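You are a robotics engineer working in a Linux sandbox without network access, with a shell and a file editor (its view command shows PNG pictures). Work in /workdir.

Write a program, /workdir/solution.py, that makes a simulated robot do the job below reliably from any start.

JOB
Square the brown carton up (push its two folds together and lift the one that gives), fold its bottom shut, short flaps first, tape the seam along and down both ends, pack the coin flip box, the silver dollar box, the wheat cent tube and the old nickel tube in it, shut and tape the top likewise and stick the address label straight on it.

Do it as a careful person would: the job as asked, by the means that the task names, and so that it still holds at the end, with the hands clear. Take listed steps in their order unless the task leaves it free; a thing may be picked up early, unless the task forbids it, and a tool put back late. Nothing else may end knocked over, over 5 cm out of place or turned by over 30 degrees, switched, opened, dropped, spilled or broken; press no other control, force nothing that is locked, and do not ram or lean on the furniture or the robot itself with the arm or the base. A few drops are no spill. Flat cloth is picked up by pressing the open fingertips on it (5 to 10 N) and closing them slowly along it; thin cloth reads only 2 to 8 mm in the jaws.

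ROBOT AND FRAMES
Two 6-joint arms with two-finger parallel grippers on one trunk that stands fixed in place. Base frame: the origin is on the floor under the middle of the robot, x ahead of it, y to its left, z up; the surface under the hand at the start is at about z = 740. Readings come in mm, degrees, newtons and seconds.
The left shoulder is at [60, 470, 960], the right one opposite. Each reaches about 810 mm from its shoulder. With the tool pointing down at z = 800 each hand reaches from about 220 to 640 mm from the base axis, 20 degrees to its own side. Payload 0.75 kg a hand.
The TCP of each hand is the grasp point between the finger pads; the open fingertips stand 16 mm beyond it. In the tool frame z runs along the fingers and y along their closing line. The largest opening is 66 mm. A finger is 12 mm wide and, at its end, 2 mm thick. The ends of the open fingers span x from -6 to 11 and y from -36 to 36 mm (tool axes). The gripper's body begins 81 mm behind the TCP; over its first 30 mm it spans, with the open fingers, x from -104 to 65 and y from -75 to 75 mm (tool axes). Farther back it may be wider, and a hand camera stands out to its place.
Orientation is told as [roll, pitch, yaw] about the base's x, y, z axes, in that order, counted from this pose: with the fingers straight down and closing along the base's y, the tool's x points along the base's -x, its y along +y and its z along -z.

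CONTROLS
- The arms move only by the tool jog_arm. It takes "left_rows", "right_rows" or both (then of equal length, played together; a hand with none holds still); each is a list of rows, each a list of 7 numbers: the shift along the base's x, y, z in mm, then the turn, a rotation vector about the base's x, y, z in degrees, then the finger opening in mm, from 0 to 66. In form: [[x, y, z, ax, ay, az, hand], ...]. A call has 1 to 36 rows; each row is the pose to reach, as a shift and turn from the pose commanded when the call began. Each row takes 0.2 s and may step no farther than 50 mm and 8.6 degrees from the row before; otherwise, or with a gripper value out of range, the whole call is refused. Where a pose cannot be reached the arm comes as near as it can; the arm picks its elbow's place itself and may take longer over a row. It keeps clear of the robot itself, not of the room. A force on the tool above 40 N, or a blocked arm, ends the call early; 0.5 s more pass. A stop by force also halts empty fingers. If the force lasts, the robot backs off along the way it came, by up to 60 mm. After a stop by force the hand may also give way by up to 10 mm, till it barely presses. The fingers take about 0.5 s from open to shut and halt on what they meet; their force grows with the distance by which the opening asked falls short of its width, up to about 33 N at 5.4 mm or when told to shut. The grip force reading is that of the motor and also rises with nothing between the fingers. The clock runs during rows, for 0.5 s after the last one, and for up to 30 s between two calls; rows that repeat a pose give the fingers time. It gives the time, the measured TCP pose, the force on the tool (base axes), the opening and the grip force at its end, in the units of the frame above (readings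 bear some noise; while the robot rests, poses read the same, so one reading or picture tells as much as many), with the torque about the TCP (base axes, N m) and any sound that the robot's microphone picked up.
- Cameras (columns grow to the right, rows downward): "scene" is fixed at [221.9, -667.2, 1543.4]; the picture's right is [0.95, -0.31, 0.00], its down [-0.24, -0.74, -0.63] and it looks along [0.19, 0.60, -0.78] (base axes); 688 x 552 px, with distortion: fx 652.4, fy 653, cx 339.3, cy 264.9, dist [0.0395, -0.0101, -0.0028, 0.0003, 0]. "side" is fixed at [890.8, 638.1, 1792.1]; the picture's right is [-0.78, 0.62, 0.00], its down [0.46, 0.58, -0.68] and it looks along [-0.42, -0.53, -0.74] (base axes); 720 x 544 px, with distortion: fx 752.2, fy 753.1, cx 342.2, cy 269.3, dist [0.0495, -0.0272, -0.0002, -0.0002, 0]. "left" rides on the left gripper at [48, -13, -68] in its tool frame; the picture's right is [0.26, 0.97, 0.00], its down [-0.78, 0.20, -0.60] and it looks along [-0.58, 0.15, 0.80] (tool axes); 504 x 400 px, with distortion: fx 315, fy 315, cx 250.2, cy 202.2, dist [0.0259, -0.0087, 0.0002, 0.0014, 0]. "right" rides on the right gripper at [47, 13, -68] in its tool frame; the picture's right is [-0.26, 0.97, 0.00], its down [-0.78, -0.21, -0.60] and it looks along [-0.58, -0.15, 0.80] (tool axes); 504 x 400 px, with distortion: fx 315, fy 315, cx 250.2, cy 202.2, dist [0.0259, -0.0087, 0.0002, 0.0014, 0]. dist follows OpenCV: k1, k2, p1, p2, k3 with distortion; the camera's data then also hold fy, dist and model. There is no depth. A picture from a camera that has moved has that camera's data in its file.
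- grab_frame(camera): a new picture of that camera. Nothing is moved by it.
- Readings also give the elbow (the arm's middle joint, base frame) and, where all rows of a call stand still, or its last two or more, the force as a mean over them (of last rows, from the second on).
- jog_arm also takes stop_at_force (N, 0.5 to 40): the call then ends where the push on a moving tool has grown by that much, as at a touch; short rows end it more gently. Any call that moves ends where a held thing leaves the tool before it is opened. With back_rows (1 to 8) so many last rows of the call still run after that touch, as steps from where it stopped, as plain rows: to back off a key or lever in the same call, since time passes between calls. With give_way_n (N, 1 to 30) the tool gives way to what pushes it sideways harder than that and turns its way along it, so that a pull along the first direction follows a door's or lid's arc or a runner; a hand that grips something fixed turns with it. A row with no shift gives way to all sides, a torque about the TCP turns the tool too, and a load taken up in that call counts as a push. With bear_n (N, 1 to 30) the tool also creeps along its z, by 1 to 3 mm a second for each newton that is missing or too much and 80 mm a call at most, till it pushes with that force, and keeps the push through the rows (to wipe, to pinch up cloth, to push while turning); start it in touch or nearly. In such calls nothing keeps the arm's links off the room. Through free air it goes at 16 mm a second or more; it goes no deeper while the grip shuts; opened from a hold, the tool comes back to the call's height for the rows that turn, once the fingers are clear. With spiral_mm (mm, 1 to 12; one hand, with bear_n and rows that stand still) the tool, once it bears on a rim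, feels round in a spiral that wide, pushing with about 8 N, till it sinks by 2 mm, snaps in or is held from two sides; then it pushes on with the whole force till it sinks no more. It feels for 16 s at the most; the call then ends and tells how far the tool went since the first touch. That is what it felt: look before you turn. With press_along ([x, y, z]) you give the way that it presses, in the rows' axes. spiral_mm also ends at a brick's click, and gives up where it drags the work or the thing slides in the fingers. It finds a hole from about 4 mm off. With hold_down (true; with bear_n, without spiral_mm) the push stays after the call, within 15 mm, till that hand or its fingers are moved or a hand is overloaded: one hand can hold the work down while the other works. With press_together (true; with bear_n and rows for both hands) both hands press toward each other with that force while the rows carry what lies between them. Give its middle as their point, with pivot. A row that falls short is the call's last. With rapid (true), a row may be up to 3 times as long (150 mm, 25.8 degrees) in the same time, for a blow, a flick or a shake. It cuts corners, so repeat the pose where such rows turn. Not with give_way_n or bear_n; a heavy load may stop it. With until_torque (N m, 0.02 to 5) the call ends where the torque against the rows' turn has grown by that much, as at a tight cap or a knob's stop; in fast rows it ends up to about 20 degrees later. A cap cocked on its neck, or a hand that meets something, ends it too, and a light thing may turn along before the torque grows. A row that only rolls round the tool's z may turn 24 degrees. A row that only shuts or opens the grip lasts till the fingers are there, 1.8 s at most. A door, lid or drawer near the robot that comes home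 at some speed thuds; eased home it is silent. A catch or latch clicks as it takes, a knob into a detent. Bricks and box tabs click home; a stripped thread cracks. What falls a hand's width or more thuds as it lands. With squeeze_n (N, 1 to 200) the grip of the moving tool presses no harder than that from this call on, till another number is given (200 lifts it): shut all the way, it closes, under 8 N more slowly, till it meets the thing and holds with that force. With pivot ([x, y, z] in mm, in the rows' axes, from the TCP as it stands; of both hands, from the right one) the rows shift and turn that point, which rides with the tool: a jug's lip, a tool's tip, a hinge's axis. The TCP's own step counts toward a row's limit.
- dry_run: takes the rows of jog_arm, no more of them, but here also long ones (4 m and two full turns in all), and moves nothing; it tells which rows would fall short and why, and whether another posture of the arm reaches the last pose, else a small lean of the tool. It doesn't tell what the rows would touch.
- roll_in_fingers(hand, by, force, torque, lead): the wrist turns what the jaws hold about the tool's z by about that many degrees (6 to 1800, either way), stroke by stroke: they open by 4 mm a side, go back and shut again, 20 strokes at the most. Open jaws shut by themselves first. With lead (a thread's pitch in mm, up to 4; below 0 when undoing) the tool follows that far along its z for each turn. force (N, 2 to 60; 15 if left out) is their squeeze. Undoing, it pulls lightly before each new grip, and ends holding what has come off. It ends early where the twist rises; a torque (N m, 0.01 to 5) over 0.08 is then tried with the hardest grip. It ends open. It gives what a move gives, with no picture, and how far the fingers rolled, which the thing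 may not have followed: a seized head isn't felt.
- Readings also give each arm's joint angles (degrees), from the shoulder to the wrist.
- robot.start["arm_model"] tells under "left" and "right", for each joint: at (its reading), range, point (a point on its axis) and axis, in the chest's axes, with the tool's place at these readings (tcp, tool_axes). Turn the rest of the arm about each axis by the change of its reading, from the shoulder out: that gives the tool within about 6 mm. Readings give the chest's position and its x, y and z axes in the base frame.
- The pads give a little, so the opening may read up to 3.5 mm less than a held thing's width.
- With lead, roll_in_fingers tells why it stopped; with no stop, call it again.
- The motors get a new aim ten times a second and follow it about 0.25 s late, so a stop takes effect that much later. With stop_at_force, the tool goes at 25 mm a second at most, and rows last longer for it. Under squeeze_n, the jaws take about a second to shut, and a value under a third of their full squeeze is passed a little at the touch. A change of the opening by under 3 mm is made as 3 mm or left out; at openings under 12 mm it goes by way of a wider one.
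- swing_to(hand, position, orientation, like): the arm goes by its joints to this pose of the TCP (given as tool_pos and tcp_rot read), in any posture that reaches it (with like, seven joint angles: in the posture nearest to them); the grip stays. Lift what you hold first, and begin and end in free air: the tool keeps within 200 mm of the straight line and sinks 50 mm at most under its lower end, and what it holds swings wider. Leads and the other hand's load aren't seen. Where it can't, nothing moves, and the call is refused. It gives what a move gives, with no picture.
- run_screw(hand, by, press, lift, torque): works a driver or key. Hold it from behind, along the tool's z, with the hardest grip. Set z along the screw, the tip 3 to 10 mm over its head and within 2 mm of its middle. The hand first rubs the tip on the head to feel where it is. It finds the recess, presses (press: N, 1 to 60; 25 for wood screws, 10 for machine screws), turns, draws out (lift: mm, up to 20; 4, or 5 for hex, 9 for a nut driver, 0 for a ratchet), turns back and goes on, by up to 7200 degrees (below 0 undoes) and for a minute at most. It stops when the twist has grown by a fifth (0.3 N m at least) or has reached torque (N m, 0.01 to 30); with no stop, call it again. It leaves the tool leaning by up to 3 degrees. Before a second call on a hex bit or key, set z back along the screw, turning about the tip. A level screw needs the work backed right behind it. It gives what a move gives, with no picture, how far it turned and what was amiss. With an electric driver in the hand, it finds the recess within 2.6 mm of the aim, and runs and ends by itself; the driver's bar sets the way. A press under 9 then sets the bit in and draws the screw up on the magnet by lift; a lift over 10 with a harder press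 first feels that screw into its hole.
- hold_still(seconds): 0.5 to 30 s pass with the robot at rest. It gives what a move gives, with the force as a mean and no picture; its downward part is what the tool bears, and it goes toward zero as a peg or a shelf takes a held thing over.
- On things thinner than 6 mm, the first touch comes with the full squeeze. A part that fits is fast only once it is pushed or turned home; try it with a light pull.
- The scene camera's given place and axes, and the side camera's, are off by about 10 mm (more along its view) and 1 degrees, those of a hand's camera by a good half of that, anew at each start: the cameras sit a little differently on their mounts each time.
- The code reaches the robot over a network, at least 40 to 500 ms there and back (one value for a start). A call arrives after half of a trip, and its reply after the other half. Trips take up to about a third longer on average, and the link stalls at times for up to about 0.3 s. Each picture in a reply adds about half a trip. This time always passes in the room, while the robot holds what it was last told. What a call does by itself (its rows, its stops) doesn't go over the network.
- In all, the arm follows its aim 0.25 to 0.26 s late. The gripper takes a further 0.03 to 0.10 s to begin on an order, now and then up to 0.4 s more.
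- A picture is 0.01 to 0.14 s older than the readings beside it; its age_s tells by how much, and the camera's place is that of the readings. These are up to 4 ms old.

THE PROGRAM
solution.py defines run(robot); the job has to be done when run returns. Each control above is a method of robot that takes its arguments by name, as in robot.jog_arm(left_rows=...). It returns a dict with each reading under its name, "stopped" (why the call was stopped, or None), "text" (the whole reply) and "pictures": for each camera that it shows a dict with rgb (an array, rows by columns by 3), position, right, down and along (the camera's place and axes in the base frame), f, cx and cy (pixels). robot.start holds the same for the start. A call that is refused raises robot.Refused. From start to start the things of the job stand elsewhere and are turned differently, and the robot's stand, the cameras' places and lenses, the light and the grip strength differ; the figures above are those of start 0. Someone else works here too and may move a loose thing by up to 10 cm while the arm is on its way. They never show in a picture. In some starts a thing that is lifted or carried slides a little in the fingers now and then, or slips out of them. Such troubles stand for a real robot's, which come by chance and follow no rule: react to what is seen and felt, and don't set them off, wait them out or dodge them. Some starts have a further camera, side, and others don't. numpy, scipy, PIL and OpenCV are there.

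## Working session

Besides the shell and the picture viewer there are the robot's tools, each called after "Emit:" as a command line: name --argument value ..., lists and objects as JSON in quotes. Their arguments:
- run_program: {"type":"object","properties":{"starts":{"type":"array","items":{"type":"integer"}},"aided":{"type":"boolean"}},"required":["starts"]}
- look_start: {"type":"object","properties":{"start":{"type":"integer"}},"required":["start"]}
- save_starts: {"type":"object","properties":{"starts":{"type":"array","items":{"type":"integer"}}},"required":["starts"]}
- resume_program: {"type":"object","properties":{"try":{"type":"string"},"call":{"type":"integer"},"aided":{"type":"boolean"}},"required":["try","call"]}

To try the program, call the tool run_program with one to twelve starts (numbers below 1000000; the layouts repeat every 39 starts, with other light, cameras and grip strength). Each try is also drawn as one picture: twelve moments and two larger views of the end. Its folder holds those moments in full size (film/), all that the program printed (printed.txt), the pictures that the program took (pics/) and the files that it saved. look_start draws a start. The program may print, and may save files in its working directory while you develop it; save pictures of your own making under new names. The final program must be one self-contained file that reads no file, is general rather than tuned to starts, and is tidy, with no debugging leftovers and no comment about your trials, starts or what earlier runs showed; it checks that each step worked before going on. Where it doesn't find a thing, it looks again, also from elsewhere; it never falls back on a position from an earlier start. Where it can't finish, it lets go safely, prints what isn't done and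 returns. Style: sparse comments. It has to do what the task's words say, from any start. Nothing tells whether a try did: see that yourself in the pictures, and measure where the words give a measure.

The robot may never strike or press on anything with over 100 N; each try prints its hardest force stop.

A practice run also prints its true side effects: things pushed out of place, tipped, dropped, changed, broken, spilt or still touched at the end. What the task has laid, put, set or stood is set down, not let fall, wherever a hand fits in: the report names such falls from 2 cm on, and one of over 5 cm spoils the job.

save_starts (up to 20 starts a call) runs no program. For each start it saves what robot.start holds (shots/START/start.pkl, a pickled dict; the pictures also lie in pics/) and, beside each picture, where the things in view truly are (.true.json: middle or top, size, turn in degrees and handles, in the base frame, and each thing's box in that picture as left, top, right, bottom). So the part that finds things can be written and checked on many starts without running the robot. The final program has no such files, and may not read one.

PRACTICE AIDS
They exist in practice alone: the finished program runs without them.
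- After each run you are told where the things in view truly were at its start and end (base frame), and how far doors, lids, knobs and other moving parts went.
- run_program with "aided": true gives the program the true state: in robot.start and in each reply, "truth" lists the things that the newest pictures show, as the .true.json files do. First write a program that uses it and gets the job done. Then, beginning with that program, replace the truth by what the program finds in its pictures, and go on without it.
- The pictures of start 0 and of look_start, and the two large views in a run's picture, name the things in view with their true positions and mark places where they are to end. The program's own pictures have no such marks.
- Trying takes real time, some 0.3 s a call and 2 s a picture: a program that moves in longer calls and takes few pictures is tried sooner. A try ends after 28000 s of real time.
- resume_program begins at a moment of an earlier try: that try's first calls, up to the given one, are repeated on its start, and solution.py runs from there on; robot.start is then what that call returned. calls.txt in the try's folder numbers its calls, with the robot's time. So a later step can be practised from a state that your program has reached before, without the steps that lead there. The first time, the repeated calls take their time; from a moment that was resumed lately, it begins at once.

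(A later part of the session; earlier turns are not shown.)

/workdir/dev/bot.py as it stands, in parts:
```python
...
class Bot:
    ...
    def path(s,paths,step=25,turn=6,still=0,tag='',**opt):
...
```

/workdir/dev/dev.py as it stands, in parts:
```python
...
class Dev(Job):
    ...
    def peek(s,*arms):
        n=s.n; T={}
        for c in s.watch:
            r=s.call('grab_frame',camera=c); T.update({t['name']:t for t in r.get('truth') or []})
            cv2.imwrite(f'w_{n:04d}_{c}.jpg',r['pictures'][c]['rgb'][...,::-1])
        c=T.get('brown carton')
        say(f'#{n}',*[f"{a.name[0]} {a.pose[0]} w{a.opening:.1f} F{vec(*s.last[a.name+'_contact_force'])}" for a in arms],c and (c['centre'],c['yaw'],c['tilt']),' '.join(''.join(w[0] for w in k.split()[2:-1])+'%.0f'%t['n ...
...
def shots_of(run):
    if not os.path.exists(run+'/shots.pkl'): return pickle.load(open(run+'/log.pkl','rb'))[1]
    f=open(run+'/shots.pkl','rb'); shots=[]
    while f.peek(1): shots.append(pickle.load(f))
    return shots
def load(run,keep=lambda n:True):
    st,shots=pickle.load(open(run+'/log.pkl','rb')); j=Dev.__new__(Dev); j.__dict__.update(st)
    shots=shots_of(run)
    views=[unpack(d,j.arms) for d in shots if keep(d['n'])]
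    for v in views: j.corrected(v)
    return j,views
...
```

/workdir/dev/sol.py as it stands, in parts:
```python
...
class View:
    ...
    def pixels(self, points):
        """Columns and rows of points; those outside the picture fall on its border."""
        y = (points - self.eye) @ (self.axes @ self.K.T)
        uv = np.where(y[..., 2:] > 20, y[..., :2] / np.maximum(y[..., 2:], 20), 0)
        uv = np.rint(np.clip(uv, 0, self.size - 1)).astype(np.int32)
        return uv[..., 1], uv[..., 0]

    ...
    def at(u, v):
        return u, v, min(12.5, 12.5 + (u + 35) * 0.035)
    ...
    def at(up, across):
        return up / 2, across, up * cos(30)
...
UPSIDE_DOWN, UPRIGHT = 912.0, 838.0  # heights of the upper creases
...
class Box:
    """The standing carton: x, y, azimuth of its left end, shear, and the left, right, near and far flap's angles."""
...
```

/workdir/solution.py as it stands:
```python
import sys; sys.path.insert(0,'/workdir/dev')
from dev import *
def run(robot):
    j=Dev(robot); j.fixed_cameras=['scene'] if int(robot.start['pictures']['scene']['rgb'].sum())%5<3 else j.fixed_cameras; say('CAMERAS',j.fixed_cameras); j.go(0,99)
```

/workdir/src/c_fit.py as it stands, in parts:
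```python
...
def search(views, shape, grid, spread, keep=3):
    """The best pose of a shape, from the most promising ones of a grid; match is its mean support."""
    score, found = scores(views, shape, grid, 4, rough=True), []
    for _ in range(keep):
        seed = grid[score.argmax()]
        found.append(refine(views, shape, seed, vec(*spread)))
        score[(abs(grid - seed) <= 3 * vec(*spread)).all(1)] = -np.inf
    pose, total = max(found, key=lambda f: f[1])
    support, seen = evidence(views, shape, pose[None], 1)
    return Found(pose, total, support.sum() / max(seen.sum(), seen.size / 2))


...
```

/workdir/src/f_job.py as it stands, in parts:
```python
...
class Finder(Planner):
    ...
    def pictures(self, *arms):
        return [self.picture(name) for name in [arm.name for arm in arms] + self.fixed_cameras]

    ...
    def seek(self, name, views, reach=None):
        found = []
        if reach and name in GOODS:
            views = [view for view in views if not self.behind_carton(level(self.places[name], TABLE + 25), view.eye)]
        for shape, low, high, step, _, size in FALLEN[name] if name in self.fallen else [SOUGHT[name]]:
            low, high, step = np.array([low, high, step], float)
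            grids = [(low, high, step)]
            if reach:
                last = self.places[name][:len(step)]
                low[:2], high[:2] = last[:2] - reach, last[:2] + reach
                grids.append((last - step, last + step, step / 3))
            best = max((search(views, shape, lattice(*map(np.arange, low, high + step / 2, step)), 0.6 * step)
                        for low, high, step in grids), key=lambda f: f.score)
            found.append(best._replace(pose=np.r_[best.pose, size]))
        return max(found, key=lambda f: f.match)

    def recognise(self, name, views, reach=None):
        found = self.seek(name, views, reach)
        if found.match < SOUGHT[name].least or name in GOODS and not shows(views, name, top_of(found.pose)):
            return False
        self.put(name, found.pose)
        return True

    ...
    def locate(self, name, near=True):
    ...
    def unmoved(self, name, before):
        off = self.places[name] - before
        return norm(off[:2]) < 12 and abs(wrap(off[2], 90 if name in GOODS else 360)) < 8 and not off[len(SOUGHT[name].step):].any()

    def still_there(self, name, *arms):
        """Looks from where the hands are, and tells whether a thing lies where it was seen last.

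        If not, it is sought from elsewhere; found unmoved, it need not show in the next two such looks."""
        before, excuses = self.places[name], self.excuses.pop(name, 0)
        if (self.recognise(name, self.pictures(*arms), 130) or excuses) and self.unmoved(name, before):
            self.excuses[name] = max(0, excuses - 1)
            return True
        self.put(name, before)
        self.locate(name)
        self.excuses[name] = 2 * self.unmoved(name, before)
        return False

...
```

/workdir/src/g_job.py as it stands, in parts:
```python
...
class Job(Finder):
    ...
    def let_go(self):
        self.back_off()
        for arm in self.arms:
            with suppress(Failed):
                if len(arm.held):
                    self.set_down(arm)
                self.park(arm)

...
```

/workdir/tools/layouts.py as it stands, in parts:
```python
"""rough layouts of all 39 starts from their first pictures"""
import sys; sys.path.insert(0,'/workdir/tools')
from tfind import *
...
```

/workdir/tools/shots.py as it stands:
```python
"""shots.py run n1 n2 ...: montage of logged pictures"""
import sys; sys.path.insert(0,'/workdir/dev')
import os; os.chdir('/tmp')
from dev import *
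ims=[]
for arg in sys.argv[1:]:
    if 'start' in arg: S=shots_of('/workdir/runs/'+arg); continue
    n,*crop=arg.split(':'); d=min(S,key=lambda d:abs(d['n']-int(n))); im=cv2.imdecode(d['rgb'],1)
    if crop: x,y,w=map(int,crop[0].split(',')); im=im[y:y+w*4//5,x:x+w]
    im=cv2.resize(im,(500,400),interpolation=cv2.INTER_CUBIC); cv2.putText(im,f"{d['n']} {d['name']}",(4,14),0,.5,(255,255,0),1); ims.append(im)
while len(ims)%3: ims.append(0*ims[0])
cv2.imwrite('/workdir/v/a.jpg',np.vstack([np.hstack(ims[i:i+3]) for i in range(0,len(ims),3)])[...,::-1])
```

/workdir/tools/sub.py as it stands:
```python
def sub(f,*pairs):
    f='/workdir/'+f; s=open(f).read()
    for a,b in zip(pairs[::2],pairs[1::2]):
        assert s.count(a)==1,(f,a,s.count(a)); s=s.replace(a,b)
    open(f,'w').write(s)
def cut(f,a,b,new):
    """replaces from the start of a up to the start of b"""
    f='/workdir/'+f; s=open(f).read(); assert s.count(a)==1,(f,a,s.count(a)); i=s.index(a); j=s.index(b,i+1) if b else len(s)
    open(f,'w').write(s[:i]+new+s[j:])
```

```bash
cd /workdir && cat > /tmp/e2.py <<'E'
import sys; sys.path.insert(0,'/workdir/tools')
from sub import *
sub('src/f_job.py', "                grids.append((last - step, last + step, step / 3))\n",
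"                grids += [(last - step, last + step, step / 3), (last, last, step / 4)]\n",
"""        if (self.recognise(name, self.pictures(*arms), 130) or excuses) and self.unmoved(name, before):
            self.excuses[name] = max(0, excuses - 1)
            return True
        self.put(name, before)
        self.locate(name)
""", """        seen = self.recognise(name, self.pictures(*arms), 130) and self.unmoved(name, before)
        if not seen:
            self.put(name, before)
        if seen or excuses:
            self.excuses[name] = max(0, excuses - 1)
            return True
        self.locate(name)
""")
sub('src/c_fit.py', "    for _ in range(keep):\n", "    for _ in range(min(keep, len(grid))):\n")
E
python3 /tmp/e2.py; awk '/== 4 /{f=1} f{print} /== 5 /{exit}' runs/120_start205/out.txt | cut -c1-260; python3 - <<'E'
import pickle
f=open('/workdir/runs/120_start205/rests.pkl','rb')
while f.peek(1):
    d=pickle.load(f)
    if d['rows'] and ('rip' in d['rows'] or 'snap' in d['rows']): print(d['n'],d['arm'],d['err'].round(1),d['rows'][:200])
E
```

```text
SAVED 4 call 405 t 922.0 == 4 pack done, real 255
#416 box [ 426.6 -157.6  125.2   87.1   -0.1   61.8   -0.5   -5.2] m22 true l-0(1,3,0) r63(4,3,0) n1(1,5,0) f-1(3,2,0)
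#429 box [ 428.7 -158.7  124.7   86.6   62.9   60.7    0.1   -4.6] m25 true l64(-2,5,0) r63(2,3,0) n1(-1,6,0) f-1(1,1,0)
#439 box [ 429.7 -161.4  125.3   86.4   63.1   81.9   -0.6   -5.2] m26 true l64(-2,4,0) r83(2,3,0) n1(-2,5,0) f-1(1,1,0)
#443 STOP stopped in row 6 (right hand): the held thing left the tool; the commanded pose is now the measured one
#450 box [ 429.6 -161.7  125.7   86.2   84.3   81.5    0.9   -4.5] m24 true l85(-2,4,0) r83(2,4,0) n1(-2,6,0) f-1(2,2,0)
#472 Fl29 #478 box [ 433.3 -163.8  128.2   89.4   88.3   89.6   86.9   85.5] m29 true l92(-3,0,0) r92(1,4,0) n90(-3,4,0) f90(0,-0,0)
#483 gun [ 372.3 -466.4  -14.     1. ] m36 err [ 9.3 -0.4  1. ] 
  grip r 22.0 9.8N   grip r 22.0 20.6N   gun in hand [-7.4 51.2] 38.07944
   true gun tilt (95, 0)
SAVED t494 call 494 t 1112.5 
  heard 2 1 [ 5.4  0.9 -2.6]   heard 5 2 [ 0.2  0.2 -0. ]   heard 9 2 [ 1.9  0.4 -0.5]   heard 13 2 [ 0.5 -2.3 -4.6]   heard 14 2 [-0.1 -2.9  0.4]   heard 15 4 [ 1.8  0.4 -0.1] #513 gun [ 370.2 -466.3  -14.     1. ] m37 err [9.2 0.7 1. ] 
#519 box [ 431.6 -161.   128.3   90.1   90.    90.    90.    90. ] m32 true l90(2,5,0) r90(6,5,0) n90(4,6,0) f90(3,3,0)
  tape [18. 36. 32. 31.]
  tape [87. 85. 86. 84. 86. 87. 88. 85. 87. 87. 89. 86. 88. 86. 87. 85. 84. 84. 84. 84. 85.]
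  tape [55. 52. 53. 52.]
#527 gun [ 371.  -467.   -14.1    1. ] m37 err [10.  -0.   0.9] 
  grip r 22.0 10.6N   grip r 22.0 21.1N   gun in hand [-9.5 48. ] 38.654205
   true gun tilt (93, 0)
SAVED t536 call 536 t 1245.3 
  heard 2 1 [ 2.6  0.4 -3.9]   heard 5 2 [ 1.9 -0.3 -0.5]   heard 9 2 [ 3.6  0.8 -1. ]   heard 13 2 [-4.6 -0.6 -4.2]   heard 14 2 [-0.2 -1.6 -0.3]   heard 15 4 [ 3.5 -2.6  1.3] #555 gun [ 373.8 -466.   -14.3    1. ] m36 err [ 9.8 -0.   0.7] 
#561 box [ 432.7 -162.9  128.3   90.    90.    90.    90.    90. ] m33 true l90(1,4,0) r90(5,5,0) n90(3,7,0) f90(2,3,0)
  tape [33. 36. 36. 33.]
  tape [86. 85. 88. 86. 86. 86. 86. 85. 86. 87. 87. 87. 87. 86. 86. 84. 88. 85. 84. 83. 84.]
  tape [55. 51. 51. 52.]
SAVED 5 call 561 t 1337.9 == 5 close done, real 420
200 right [-1.8  3.2 -0.2] rip
201 right [ 0.9 -0.8 -2.8] rip, rip, rip
202 right [-0.1  0.7 -0.9] rip, rip, rip, rip
204 right [ 2.6 -0.4  5.4] rip, rip, rip
206 right [ 4.3 -1.4 -0.6] rip
207 right [ 3.1 -1.3  3.4] rip
208 right [-0.4 -0.1  2.4] snap
496 right [-3.1  5.7 -1.2] rip, snap, rip
497 right [ 0.3 -0.9 -0.7] snap, rip, rip, rip
498 right [-0.6 -0.7 -1.7] rip, rip, rip, rip
500 right [1.1 0.1 4.3] rip, rip, rip
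501 right [ 2.1  0.6 -3. ] rip
503 right [ 2.8 -0.7  3.3] rip
504 right [-1.1  0.   0.4] snap, rip, snap
538 right [-2.2  4.  -1.2] rip, snap, rip
539 right [ 0.4 -1.3 -2.6] snap, rip, rip, rip
540 right [-0.7  0.6 -2.5] rip, rip, rip, rip
542 right [-6.3  3.6 -6.9] rip, rip, rip
544 right [ 5.  -3.5 -2.6] rip
545 right [ 2.2 -1.4  2.7] rip
546 right [-0.1  2.8  1.9] snap, rip, snap
```

```bash
cd /workdir && python3 - <<'E'
import sys; sys.path.insert(0,'/workdir/dev')
import os; os.chdir('/tmp')
from dev import *
print([(d['n'],d['name']) for d in shots_of('/workdir/runs/120_start205') if 190<d['n']<200 or 490<d['n']<565])
E
ls runs/120_start205/film; python3 tools/shots.py 120_start205 198 494 517 518 559 560
```

```text
[(198, 'left'), (494, 'left'), (511, 'right'), (512, 'scene'), (513, 'side'), (515, 'left'), (517, 'right'), (518, 'scene'), (519, 'side'), (525, 'right'), (526, 'scene'), (527, 'side'), (536, 'left'), (553, 'right'), (554, 'scene'), (555, 'side'), (557, 'left'), (559, 'right'), (560, 'scene'), (561, 'side')]
00_0s.png
01_132s.png
02_312s.png
03_478s.png
04_674s.png
05_782s.png
06_899s.png
07_1015s.png
08_1149s.png
09_1221s.png
10_1350s.png
11_1440s.png
```

View /workdir/v/a.jpg

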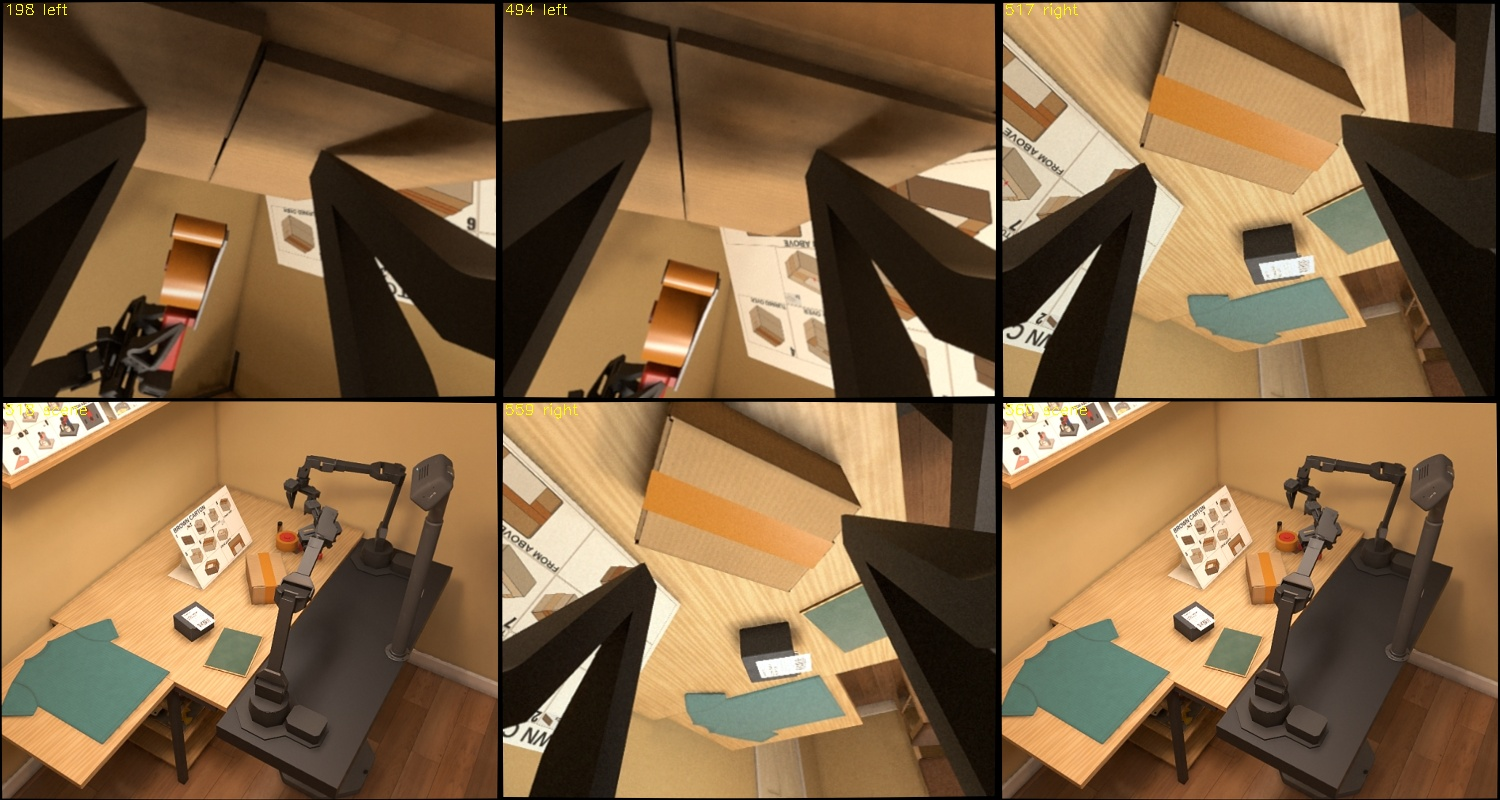

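```bash
cd /workdir && cat > /tmp/t3.py <<'E'
import sys; sys.path.insert(0,'/workdir/dev')
import os; os.chdir('/tmp')
from dev import *
j,V=load('/workdir/runs/120_start205',lambda n:n in(515,519,557,561,223,224,222,221) or n>595)
b=Box([431.6,-161,128.3,90,90,90,90,90],UPRIGHT); ims=[]
for v in V:
    end=-1 if (v.eye-b.rim)@b.along<0 else 1
    r,c=v.pixels(b.at(112*end,0,-40)[None]); r,c=int(r[0]),int(c[0])
    im=np.pad(v.rgb,((60,60),(75,75),(0,0)))[r:r+120,c:c+150]
    im=cv2.resize(im,(500,400),interpolation=cv2.INTER_CUBIC); cv2.putText(im,f'{v.n} {v.name} end {end}',(4,14),0,.5,(255,255,0),1); ims.append(im)
while len(ims)%3: ims.append(0*ims[0])
cv2.imwrite('/workdir/v/a.jpg',np.vstack([np.hstack(ims[i:i+3]) for i in range(0,len(ims),3)])[...,::-1])
E
python3 /tmp/t3.py
```

```text
(no output)
```

View /workdir/v/a.jpg

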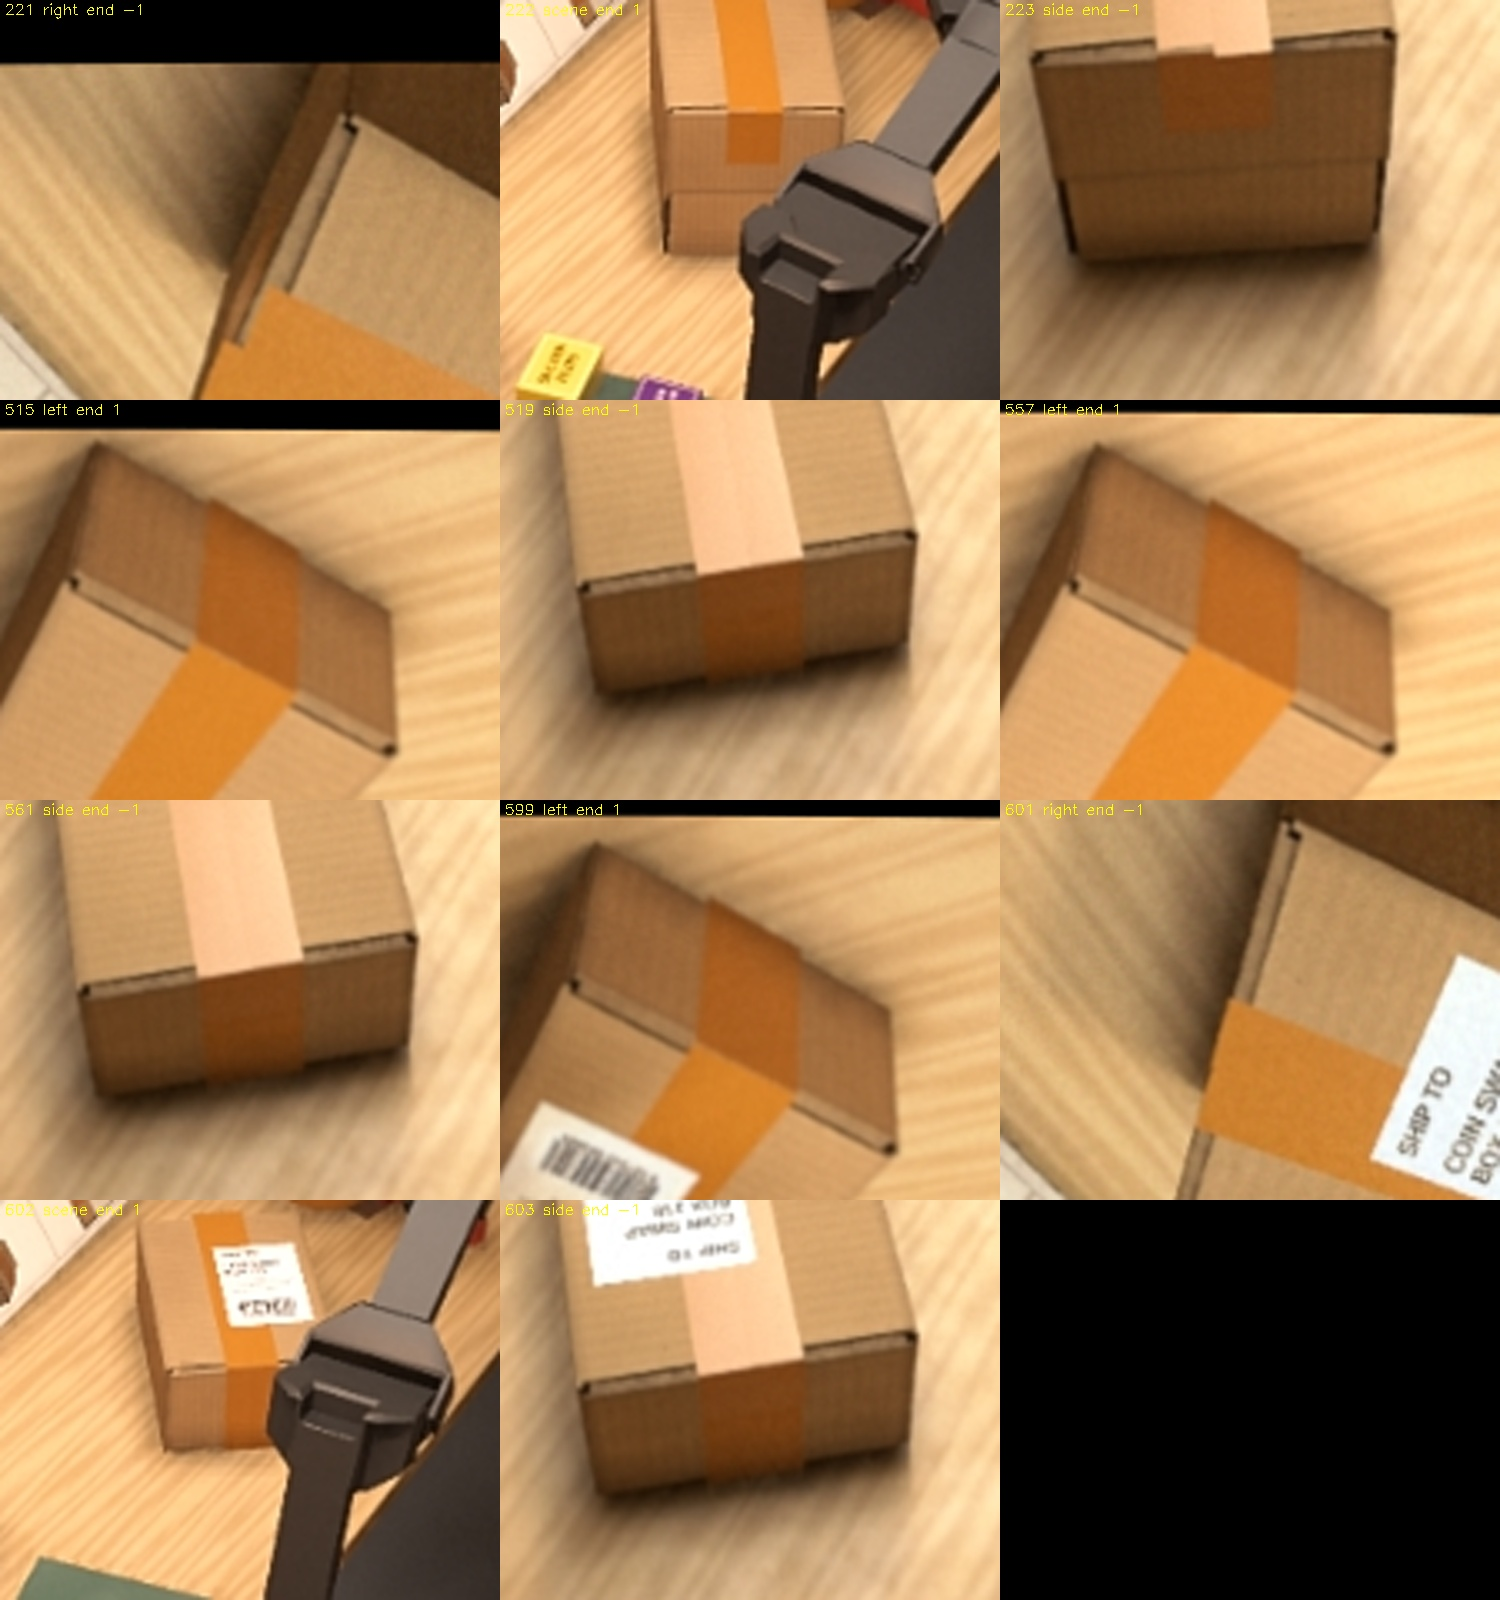

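```bash
cd /workdir && cat tools/final.py && python3 tools/final.py && wc solution.py && grep -n "say(\|open(\|import \|print(" solution.py; grep -n "#" solution.py | grep -v "^.*# ------" | cut -c1-200; python3 -m pyflakes solution.py 2>&1 | head; awk 'length>135' solution.py | wc -l; cat src/b_see.py
```

```text
"""writes the self-contained solution.py"""
import re,glob,ast
src='\n\n'.join(open(f).read() for f in sorted(glob.glob('/workdir/src/[a-z]_*.py')))
lines=[l for l in src.split('\n') if not re.match(r'\s*say\(',l) and l.strip()!='z0 = right.tip[2]']
src='\n'.join(lines)
src=re.sub(r'except Failed as trouble:\n(\s+)(?!job\.)',r'except Failed:\n\1',src)
ast.parse(src); assert 'say(' not in src
open('/workdir/solution.py','w').write(src); print(len(lines),'lines')
2496 lines
  2495  15679 123667 solution.py
2:from collections import namedtuple
3:from contextlib import suppress
5:import cv2
6:import numpy as np
7:from scipy.spatial.transform import Rotation
2492:            print(f'Stopped, as {trouble}. Not done:', ', '.join(words for words, _ in steps[i:]))
2495:        print(f'Not confirmed: {doubt}')
107:SAG = vec(.13, .13, .1, .65, .42, 1.8)  # degrees for each N m of the arm's own weight
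108:GIVE = vec(.76, .21, .21, .9, .43, 2)  # degrees for each N m that the tool is to exert
109:MOST_GIVE = 6.5  # degrees at the shoulder; much more counts as a blocked arm
115:# A pose of the tool with its opening and the force (or force and torque) that it is to exert.
148:        self.offset = np.zeros(6)  # true less read joint angles
149:        self.held, self.grasped = NOTHING, 0  # balls round what is carried, in tool axes, and its width
151:        self.idle = True  # free to make room for the other arm
166:        self.in_step = False  # whether the commanded pose is known exactly
566:# Red, green and blue are taken relative to those of the table.
685:# Dots are points on edges with the edge's direction, plates a corner and two sides, spots points by colour.
955:UPSIDE_DOWN, UPRIGHT = 912.0, 838.0  # heights of the upper creases
957:GUN_GRIP = Way(vec(53, 0, 0), leaning(0, 0, 180))  # the tool in the gun's axes
1179:GUN_DIP = 46  # held level, the gun would sag by an amount that depends on the grip
1181:# By the face that is up: where on its handle the gun is held, how it dips, the grip, a posture to pass through, and
1182:# the hand's turn for laying it down. Overturned, it hangs loosely from the handle's end and swings through.
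1246:# A grasp's style is its tilt and its shift along the good.
1263:# Each good, its place along the carton and what it lies on: the short flaps need low things beneath them.
1556:# A thing's shape, the lowest and highest x, y and azimuth to try, the steps between, the least match, and its size
1557:# (for the gun: 1 as it should lie, -1 overturned).
1579:        self.quarters = 0  # turns that the carton has made since its bottom was taped
1892:        self.taken = {}  # for each arm: what it holds, the way to put that back, and its weight
1893:        self.style = None  # of the left hand's grasp on a good
1894:        self.twist = 0  # of the label in the fingers
python3.13: No module named pyflakes
6
# ---------------------------------------------------------------- cameras

class View:
    """An undistorted picture, where it was taken from, and where the arms were."""

    BINS = 12

    def __init__(self, name, picture, rig):
        self.name = name
        self.K = np.array([[picture['f'], 0, picture['cx']], [0, picture.get('fy', picture['f']), picture['cy']], [0, 0, 1]])
        self.rgb = cv2.undistort(np.ascontiguousarray(picture['rgb']), self.K, vec(*picture.get('dist', [0] * 5)))
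        self.size = vec(*self.rgb.shape[1::-1])
        self.arm = next((arm for arm in rig.arms if arm.name == name), None)
        self.postures = {arm: (arm.read, arm.opening) for arm in rig.arms}
        u, _, v = np.linalg.svd(np.stack([picture[k] for k in ('right', 'down', 'along')], 1))
        self.base = self.arm.read_pose if self.arm else (vec(*picture['position']), np.eye(3))
        self.mount = (picture['position'] - self.base[0]) @ self.base[1], self.base[1].T @ u @ v
        self.eye, self.axes = self.placed(np.zeros(12))
        self.wood = vec(190, 145, 100)
        self.cache = {}

    def placed(self, fix):
        """The camera's pose, given six joint offsets and the shift and turn of its mount."""
        p, R = self.arm.links(self.postures[self.arm][0] + fix[:6])[:2] if self.arm else self.base
        return p + R @ (self.mount[0] + fix[6:9]), R @ turned(fix[9:]) @ self.mount[1]

    def pixels(self, points):
        """Columns and rows of points; those outside the picture fall on its border."""
        y = (points - self.eye) @ (self.axes @ self.K.T)
        uv = np.where(y[..., 2:] > 20, y[..., :2] / np.maximum(y[..., 2:], 20), 0)
        uv = np.rint(np.clip(uv, 0, self.size - 1)).astype(np.int32)
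        return uv[..., 1], uv[..., 0]

    @property
    def clear(self):
        """Pixels that no arm covers."""
        if 'clear' not in self.cache:
            mask = np.zeros(self.rgb.shape[:2], np.uint8)
            mask[6:-6, 6:-6] = 1
            for arm, (read, opening) in self.postures.items():
                if arm is self.arm:
                    p, R = arm.links(read + arm.offset)[:2]
                    for s in (-1, 1):
                        corners = [(x, s * (opening / 2 + y), z) for xs, ys, z in FINGER_OUTLINE for x in xs for y in ys]
                        y = (p + np.array(corners) @ R.T - self.eye) @ (self.axes @ self.K.T)
                        cv2.fillConvexPoly(mask, cv2.convexHull((y[:, :2] / np.maximum(y[:, 2:], 3)).astype(np.int32)), 0)
                    continue
                centres, radii = arm.balls(read + arm.offset, opening, loaded=False)
                for y, r in zip((centres - self.eye) @ (self.axes @ self.K.T), radii):
                    if y[2] > r:
                        cv2.circle(mask, (y[:2] / y[2]).astype(int).tolist(), int(r * self.K[0, 0] / y[2]), 0, -1)
            self.cache['clear'] = cv2.erode(mask, np.ones((5, 5)))
        return self.cache['clear']

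    def edges(self, blur):
        """How much more clearly than usual an edge runs through each pixel, in each of BINS directions."""
        if blur not in self.cache:
            image = cv2.GaussianBlur(np.log(self.rgb + np.float32(20)), (0, 0), 0.9) @ CONTRASTS
            gx, gy = (cv2.Sobel(image, cv2.CV_32F, 1 - i, i, scale=1 / 8) for i in (0, 1))
            xx, xy, yy = (gx * gx).sum(2), (gx * gy).sum(2), (gy * gy).sum(2)
            normals = [(float(sin(a)), float(cos(a))) for a in np.arange(self.BINS) * 180 / self.BINS]
            across = [np.sqrt(np.maximum(s * s * xx - 2 * s * c * xy + c * c * yy, 0)) for s, c in normals]
            grain, maps = np.median(across[0]), []
            for i, e in enumerate(across):
                sharp = np.maximum(e - 1.5 * across[i - self.BINS // 2] - 0.6 * cv2.GaussianBlur(e, (0, 0), 3) - 0.5 * grain, 0)
                sharp = 100 * sharp / (sharp + 0.008)
                maps.append((sharp - cv2.blur(sharp, (25, 25)) - 2) * self.clear)
            self.cache.update({b: np.array([blurred(m * b ** 0.5, b) for m in maps]) for b in (1, 2, 4)})
        return self.cache[blur]

    def colour(self, name, blur):
        """How much of a colour there is round each pixel, from -25 to 75."""
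        if (name, blur) not in self.cache:
            smooth = cv2.GaussianBlur(self.rgb, (0, 0), 0.8) / self.wood.astype(np.float32)
            mask = (COLOURS[name](*np.moveaxis(smooth, 2, 0)) * np.float32(100) - 25) * self.clear
            self.cache[name, blur] = blurred(mask, blur + 0.5)
        return self.cache[name, blur]


def blurred(image, blur):
    """A blurred map as bytes, and at half size from a blur of 2 on."""
    if blur >= 2:
        image, blur = cv2.resize(image, [(n + 1) // 2 for n in image.shape[::-1]], interpolation=cv2.INTER_AREA), blur / 2
    return np.clip(np.rint(cv2.GaussianBlur(image, (0, 0), blur)), -127, 127).astype(np.int8)


FINGER_OUTLINE = (((-7, 9), (-1, 3), 17), ((-13, 15), (-1, 9), -10), ((-31, 33), (-1, 23), -50))
CONTRASTS = np.array([[.33, 1, .5], [.34, -1, .5], [.33, 0, -1]], np.float32)
# Red, green and blue are taken relative to those of the table.
COLOURS = {'yellow': lambda r, g, b: (g > 1.15 * b) & (g > 0.97 * r) & (g > 0.55),
           'purple': lambda r, g, b: (b > 1.6 * g) & (r > 0.97 * g) & (b > 0.5),
           'blue': lambda r, g, b: (b > 2.25 * r) & (b > 1.5 * g) & (g > 1.15 * r) & (b > 0.6),
           'red': lambda r, g, b: (r > 1.4 * g) & (b > 0.85 * g) & (b < 1.9 * g) & (r > 0.45),
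           'orange': lambda r, g, b: (r > 1.15 * g) & (b < 0.75 * g) & (r > 0.35),
           'plain': lambda r, g, b: ~COLOURS['orange'](r, g, b),
           'white': lambda r, g, b: (b > 1.3 * r) & (r > 0.75) & (g > r),
           'green': lambda r, g, b: (g > 1.15 * r) & (b < 1.35 * g) & (g < 0.95),
           'black': lambda r, g, b: (r < 0.55) & (g < 0.65)}


def feature_tracks(views):
    """Points seen in three or more views, as arrays of view, point and ray."""
    sift = cv2.SIFT_create(1500, contrastThreshold=0.015)
    rays, marks = [], []
    for view in views:
        keys, d = sift.detectAndCompute(cv2.cvtColor(view.rgb, cv2.COLOR_RGB2GRAY), view.clear)
        rays.append((np.array([k.pt for k in keys]) - 0.25 - view.K[:2, 2]) / np.diag(view.K)[:2])
        marks.append(np.sqrt(d / d.sum(1, keepdims=True)))
    parent = {}

    def root(key):
        while parent.setdefault(key, key) != key:
            key = parent[key]
        return key

    for i, a in enumerate(views):
        for j, b in enumerate(views[:i]):
            alike = marks[i] @ marks[j].T
            best, rows = alike.argmax(1), np.arange(len(alike))
            second, first = np.sqrt(np.maximum(1 - np.partition(alike, -2, 1)[:, -2:], 0)).T
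            ra = unit(np.c_[rays[i], np.ones(len(best))] @ a.axes.T)
            rb = unit(np.c_[rays[j][best], np.ones(len(best))] @ b.axes.T)
            skew = abs(np.cross(ra, rb) @ unit(a.eye - b.eye + 1e-6))
            good = np.flatnonzero((first < 0.78 * second) & (alike.argmax(0)[best] == rows) & (skew < 0.13))
            if len(good) >= 14:
                agree = cv2.findEssentialMat(rays[i][good], rays[j][best[good]], np.eye(3), cv2.RANSAC, 0.999, 0.004)[1]
                if agree is not None and agree.sum() >= 12:
                    for k in good[agree[:, 0] > 0]:
                        parent[root((i, k))] = root((j, best[k]))
    groups = {}
    for key in parent:
        groups.setdefault(root(key), []).append(key)
    tracks = [t for t in groups.values() if 3 <= len(t) == len({i for i, _ in t})]
    if len(tracks) < 80:
        raise Failed('too little is seen to calibrate the cameras')
    return [np.array(a) for a in zip(*[(i, n, rays[i][k]) for n, track in enumerate(tracks) for i, k in track])]


def calibrate(views, tracks, tops=()):
    """Bundle adjustment for each camera's joint offsets and mount; tops are points of known height."""
    cam, point, ray = tracks
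    names = sorted({v.name for v in views})
    slots = [slice(12 * names.index(v.name), 12 * names.index(v.name) + 12) for v in views]
    hand, fixed = (1, .25, .3, 2.2, 1.1, 1.6, 4, 4, 4, .6, .6, .6), (0,) * 6 + (12, 12, 12, 1, 1, 1)
    doubt = np.concatenate([hand if name in ('left', 'right') else fixed for name in names]) ** 2
    wobble = np.concatenate([vec(.6, .6, .6, .1, .1, .1) * (1 if v.arm else .1) for v in views]) ** 2
    focal = np.array([v.K[0, 0] for v in views])[cam]
    eyes, axes = np.array([v.eye for v in views]), np.array([v.axes for v in views])
    fix, count, n = np.zeros(len(doubt)), point.max() + 1, 6 * len(views)

    def summed(index, size, values):
        total = np.zeros((size,) + values.shape[1:])
        np.add.at(total, index, values)
        return total

    def apart(a, b):
        return np.r_[a[0] - b[0], turn_of(a[1] @ b[1].T)]

    d = unit(np.einsum('nij,nj->ni', axes[cam], np.c_[ray, np.ones(len(ray))]))
    off_ray = np.eye(3) - d[:, :, None] * d[:, None, :]
    points = np.linalg.solve(summed(point, count, off_ray) + 1e-7 * np.eye(3),
                             summed(point, count, off_ray @ eyes[cam][..., None]))[..., 0]
    near = (abs(points - vec(550, -100, 830)) < vec(500, 800, 280)).all(1)
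    for turn in range(32):
        if turn % 4 == 0:
            slope, at = np.zeros((n, len(fix))), fix
            model = [v.placed(fix[s]) for v, s in zip(views, slots)]
            for i, (v, s) in enumerate(zip(views, slots)):
                slope[6 * i:6 * i + 6, s] = np.transpose([apart(v.placed(fix[s] + e), model[i]) for e in np.eye(12) / 10]) * 10
            prior = np.linalg.inv(slope * doubt @ slope.T + np.diag(wobble))
        stray = np.concatenate([apart(pose, m) for pose, m in zip(zip(eyes, axes), model)]) + slope @ at
        fix = doubt * (slope.T @ prior @ stray)
        d = points[point] - eyes[cam]
        y = np.einsum('nji,nj->ni', axes[cam], d)
        depth = np.maximum(y[:, 2:], 30)
        error = (y[:, :2] / depth - ray) * focal[:, None]
        weight = (4 * near[point] / (1 + (norm(error) / max(0.7, 30 * 0.7 ** turn)) ** 2))[:, None, None]
        by_point = (np.swapaxes(axes[cam], 1, 2)[:, :2] - (y[:, :2] / depth)[..., None] * axes[cam][:, None, :, 2])
        by_point *= (focal[:, None] / depth)[..., None]
        by_cam = np.concatenate([-by_point, np.cross(by_point, d[:, None]) * DEG], 2)
        cam_t, point_t = np.swapaxes(weight * by_cam, 1, 2), np.swapaxes(weight * by_point, 1, 2)
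        own_point = summed(point, count, point_t @ by_point) + 1e-4 * np.eye(3)
        pull = summed(point, count, point_t @ error[..., None])[..., 0]
        for top in tops if turn > 16 else ():
            on = (norm((points - top)[:, :2]) < 30) & (abs(points[:, 2] - top[2]) < 8)
            own_point[on, 2, 2] += 0.5
            pull[on, 2] += 0.5 * (points[on, 2] - top[2])
        loose = np.linalg.inv(own_point)
        mixed = np.zeros((len(views), 6, count, 3))
        mixed[cam, :, point] = cam_t @ by_point
        mixed = mixed.reshape(n, count, 3)
        passed = np.einsum('api,pij->apj', mixed, loose).reshape(n, -1)
        normal = prior - passed @ mixed.reshape(n, -1).T
        for i, own in enumerate(summed(cam, len(views), cam_t @ by_cam)):
            normal[6 * i:6 * i + 6, 6 * i:6 * i + 6] += own
        step = -np.linalg.solve(normal, summed(cam, len(views), cam_t @ error[..., None]).ravel()
                                + prior @ stray - passed @ pull.ravel())
        points -= np.clip(np.einsum('pij,pj->pi', loose, pull + np.tensordot(step, mixed, 1)), -30, 30)
        eyes, axes = eyes + step.reshape(-1, 6)[:, :3], turned(step.reshape(-1, 6)[:, 3:]) @ axes
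    good = (norm(error) < 1.5) & near[point]
    good &= np.isin(point, point[good & np.array([bool(v.arm) for v in views])[cam]])
    support = {name: sum(good[cam == i].sum() for i, v in enumerate(views) if v.name == name) for name in names}
    say('  support', support)
    return {name: fix[12 * i:12 * i + 12] for i, name in enumerate(names) if support[name] >= 25}
```

```bash
cd /workdir && cat > /tmp/e3.py <<'E'
import sys; sys.path.insert(0,'/workdir/tools')
from sub import *
sub('src/g_job.py', """        except Failed as trouble:
            job.let_go()
""", """        except Exception as trouble:
            job.let_go()
""")
E
python3 /tmp/e3.py && python3 tools/final.py && tail -16 solution.py && python3 -c "import solution" && cp solution.py /tmp/solution_121.py && cp -r src /tmp/src_bak13
```

```text
2496 lines
                ('packing the goods', self.pack), ('shutting and taping the top', self.close),
                ('sticking the label on', self.label), ('clearing the hands', self.park)]


def run(robot):
    job = Job(robot)
    steps = job.steps()
    for i, (_, step) in enumerate(steps):
        try:
            step()
        except Exception as trouble:
            job.let_go()
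            print(f'Stopped, as {trouble}. Not done:', ', '.join(words for words, _ in steps[i:]))
            break
    for doubt in job.doubts:
        print(f'Not confirmed: {doubt}')
```

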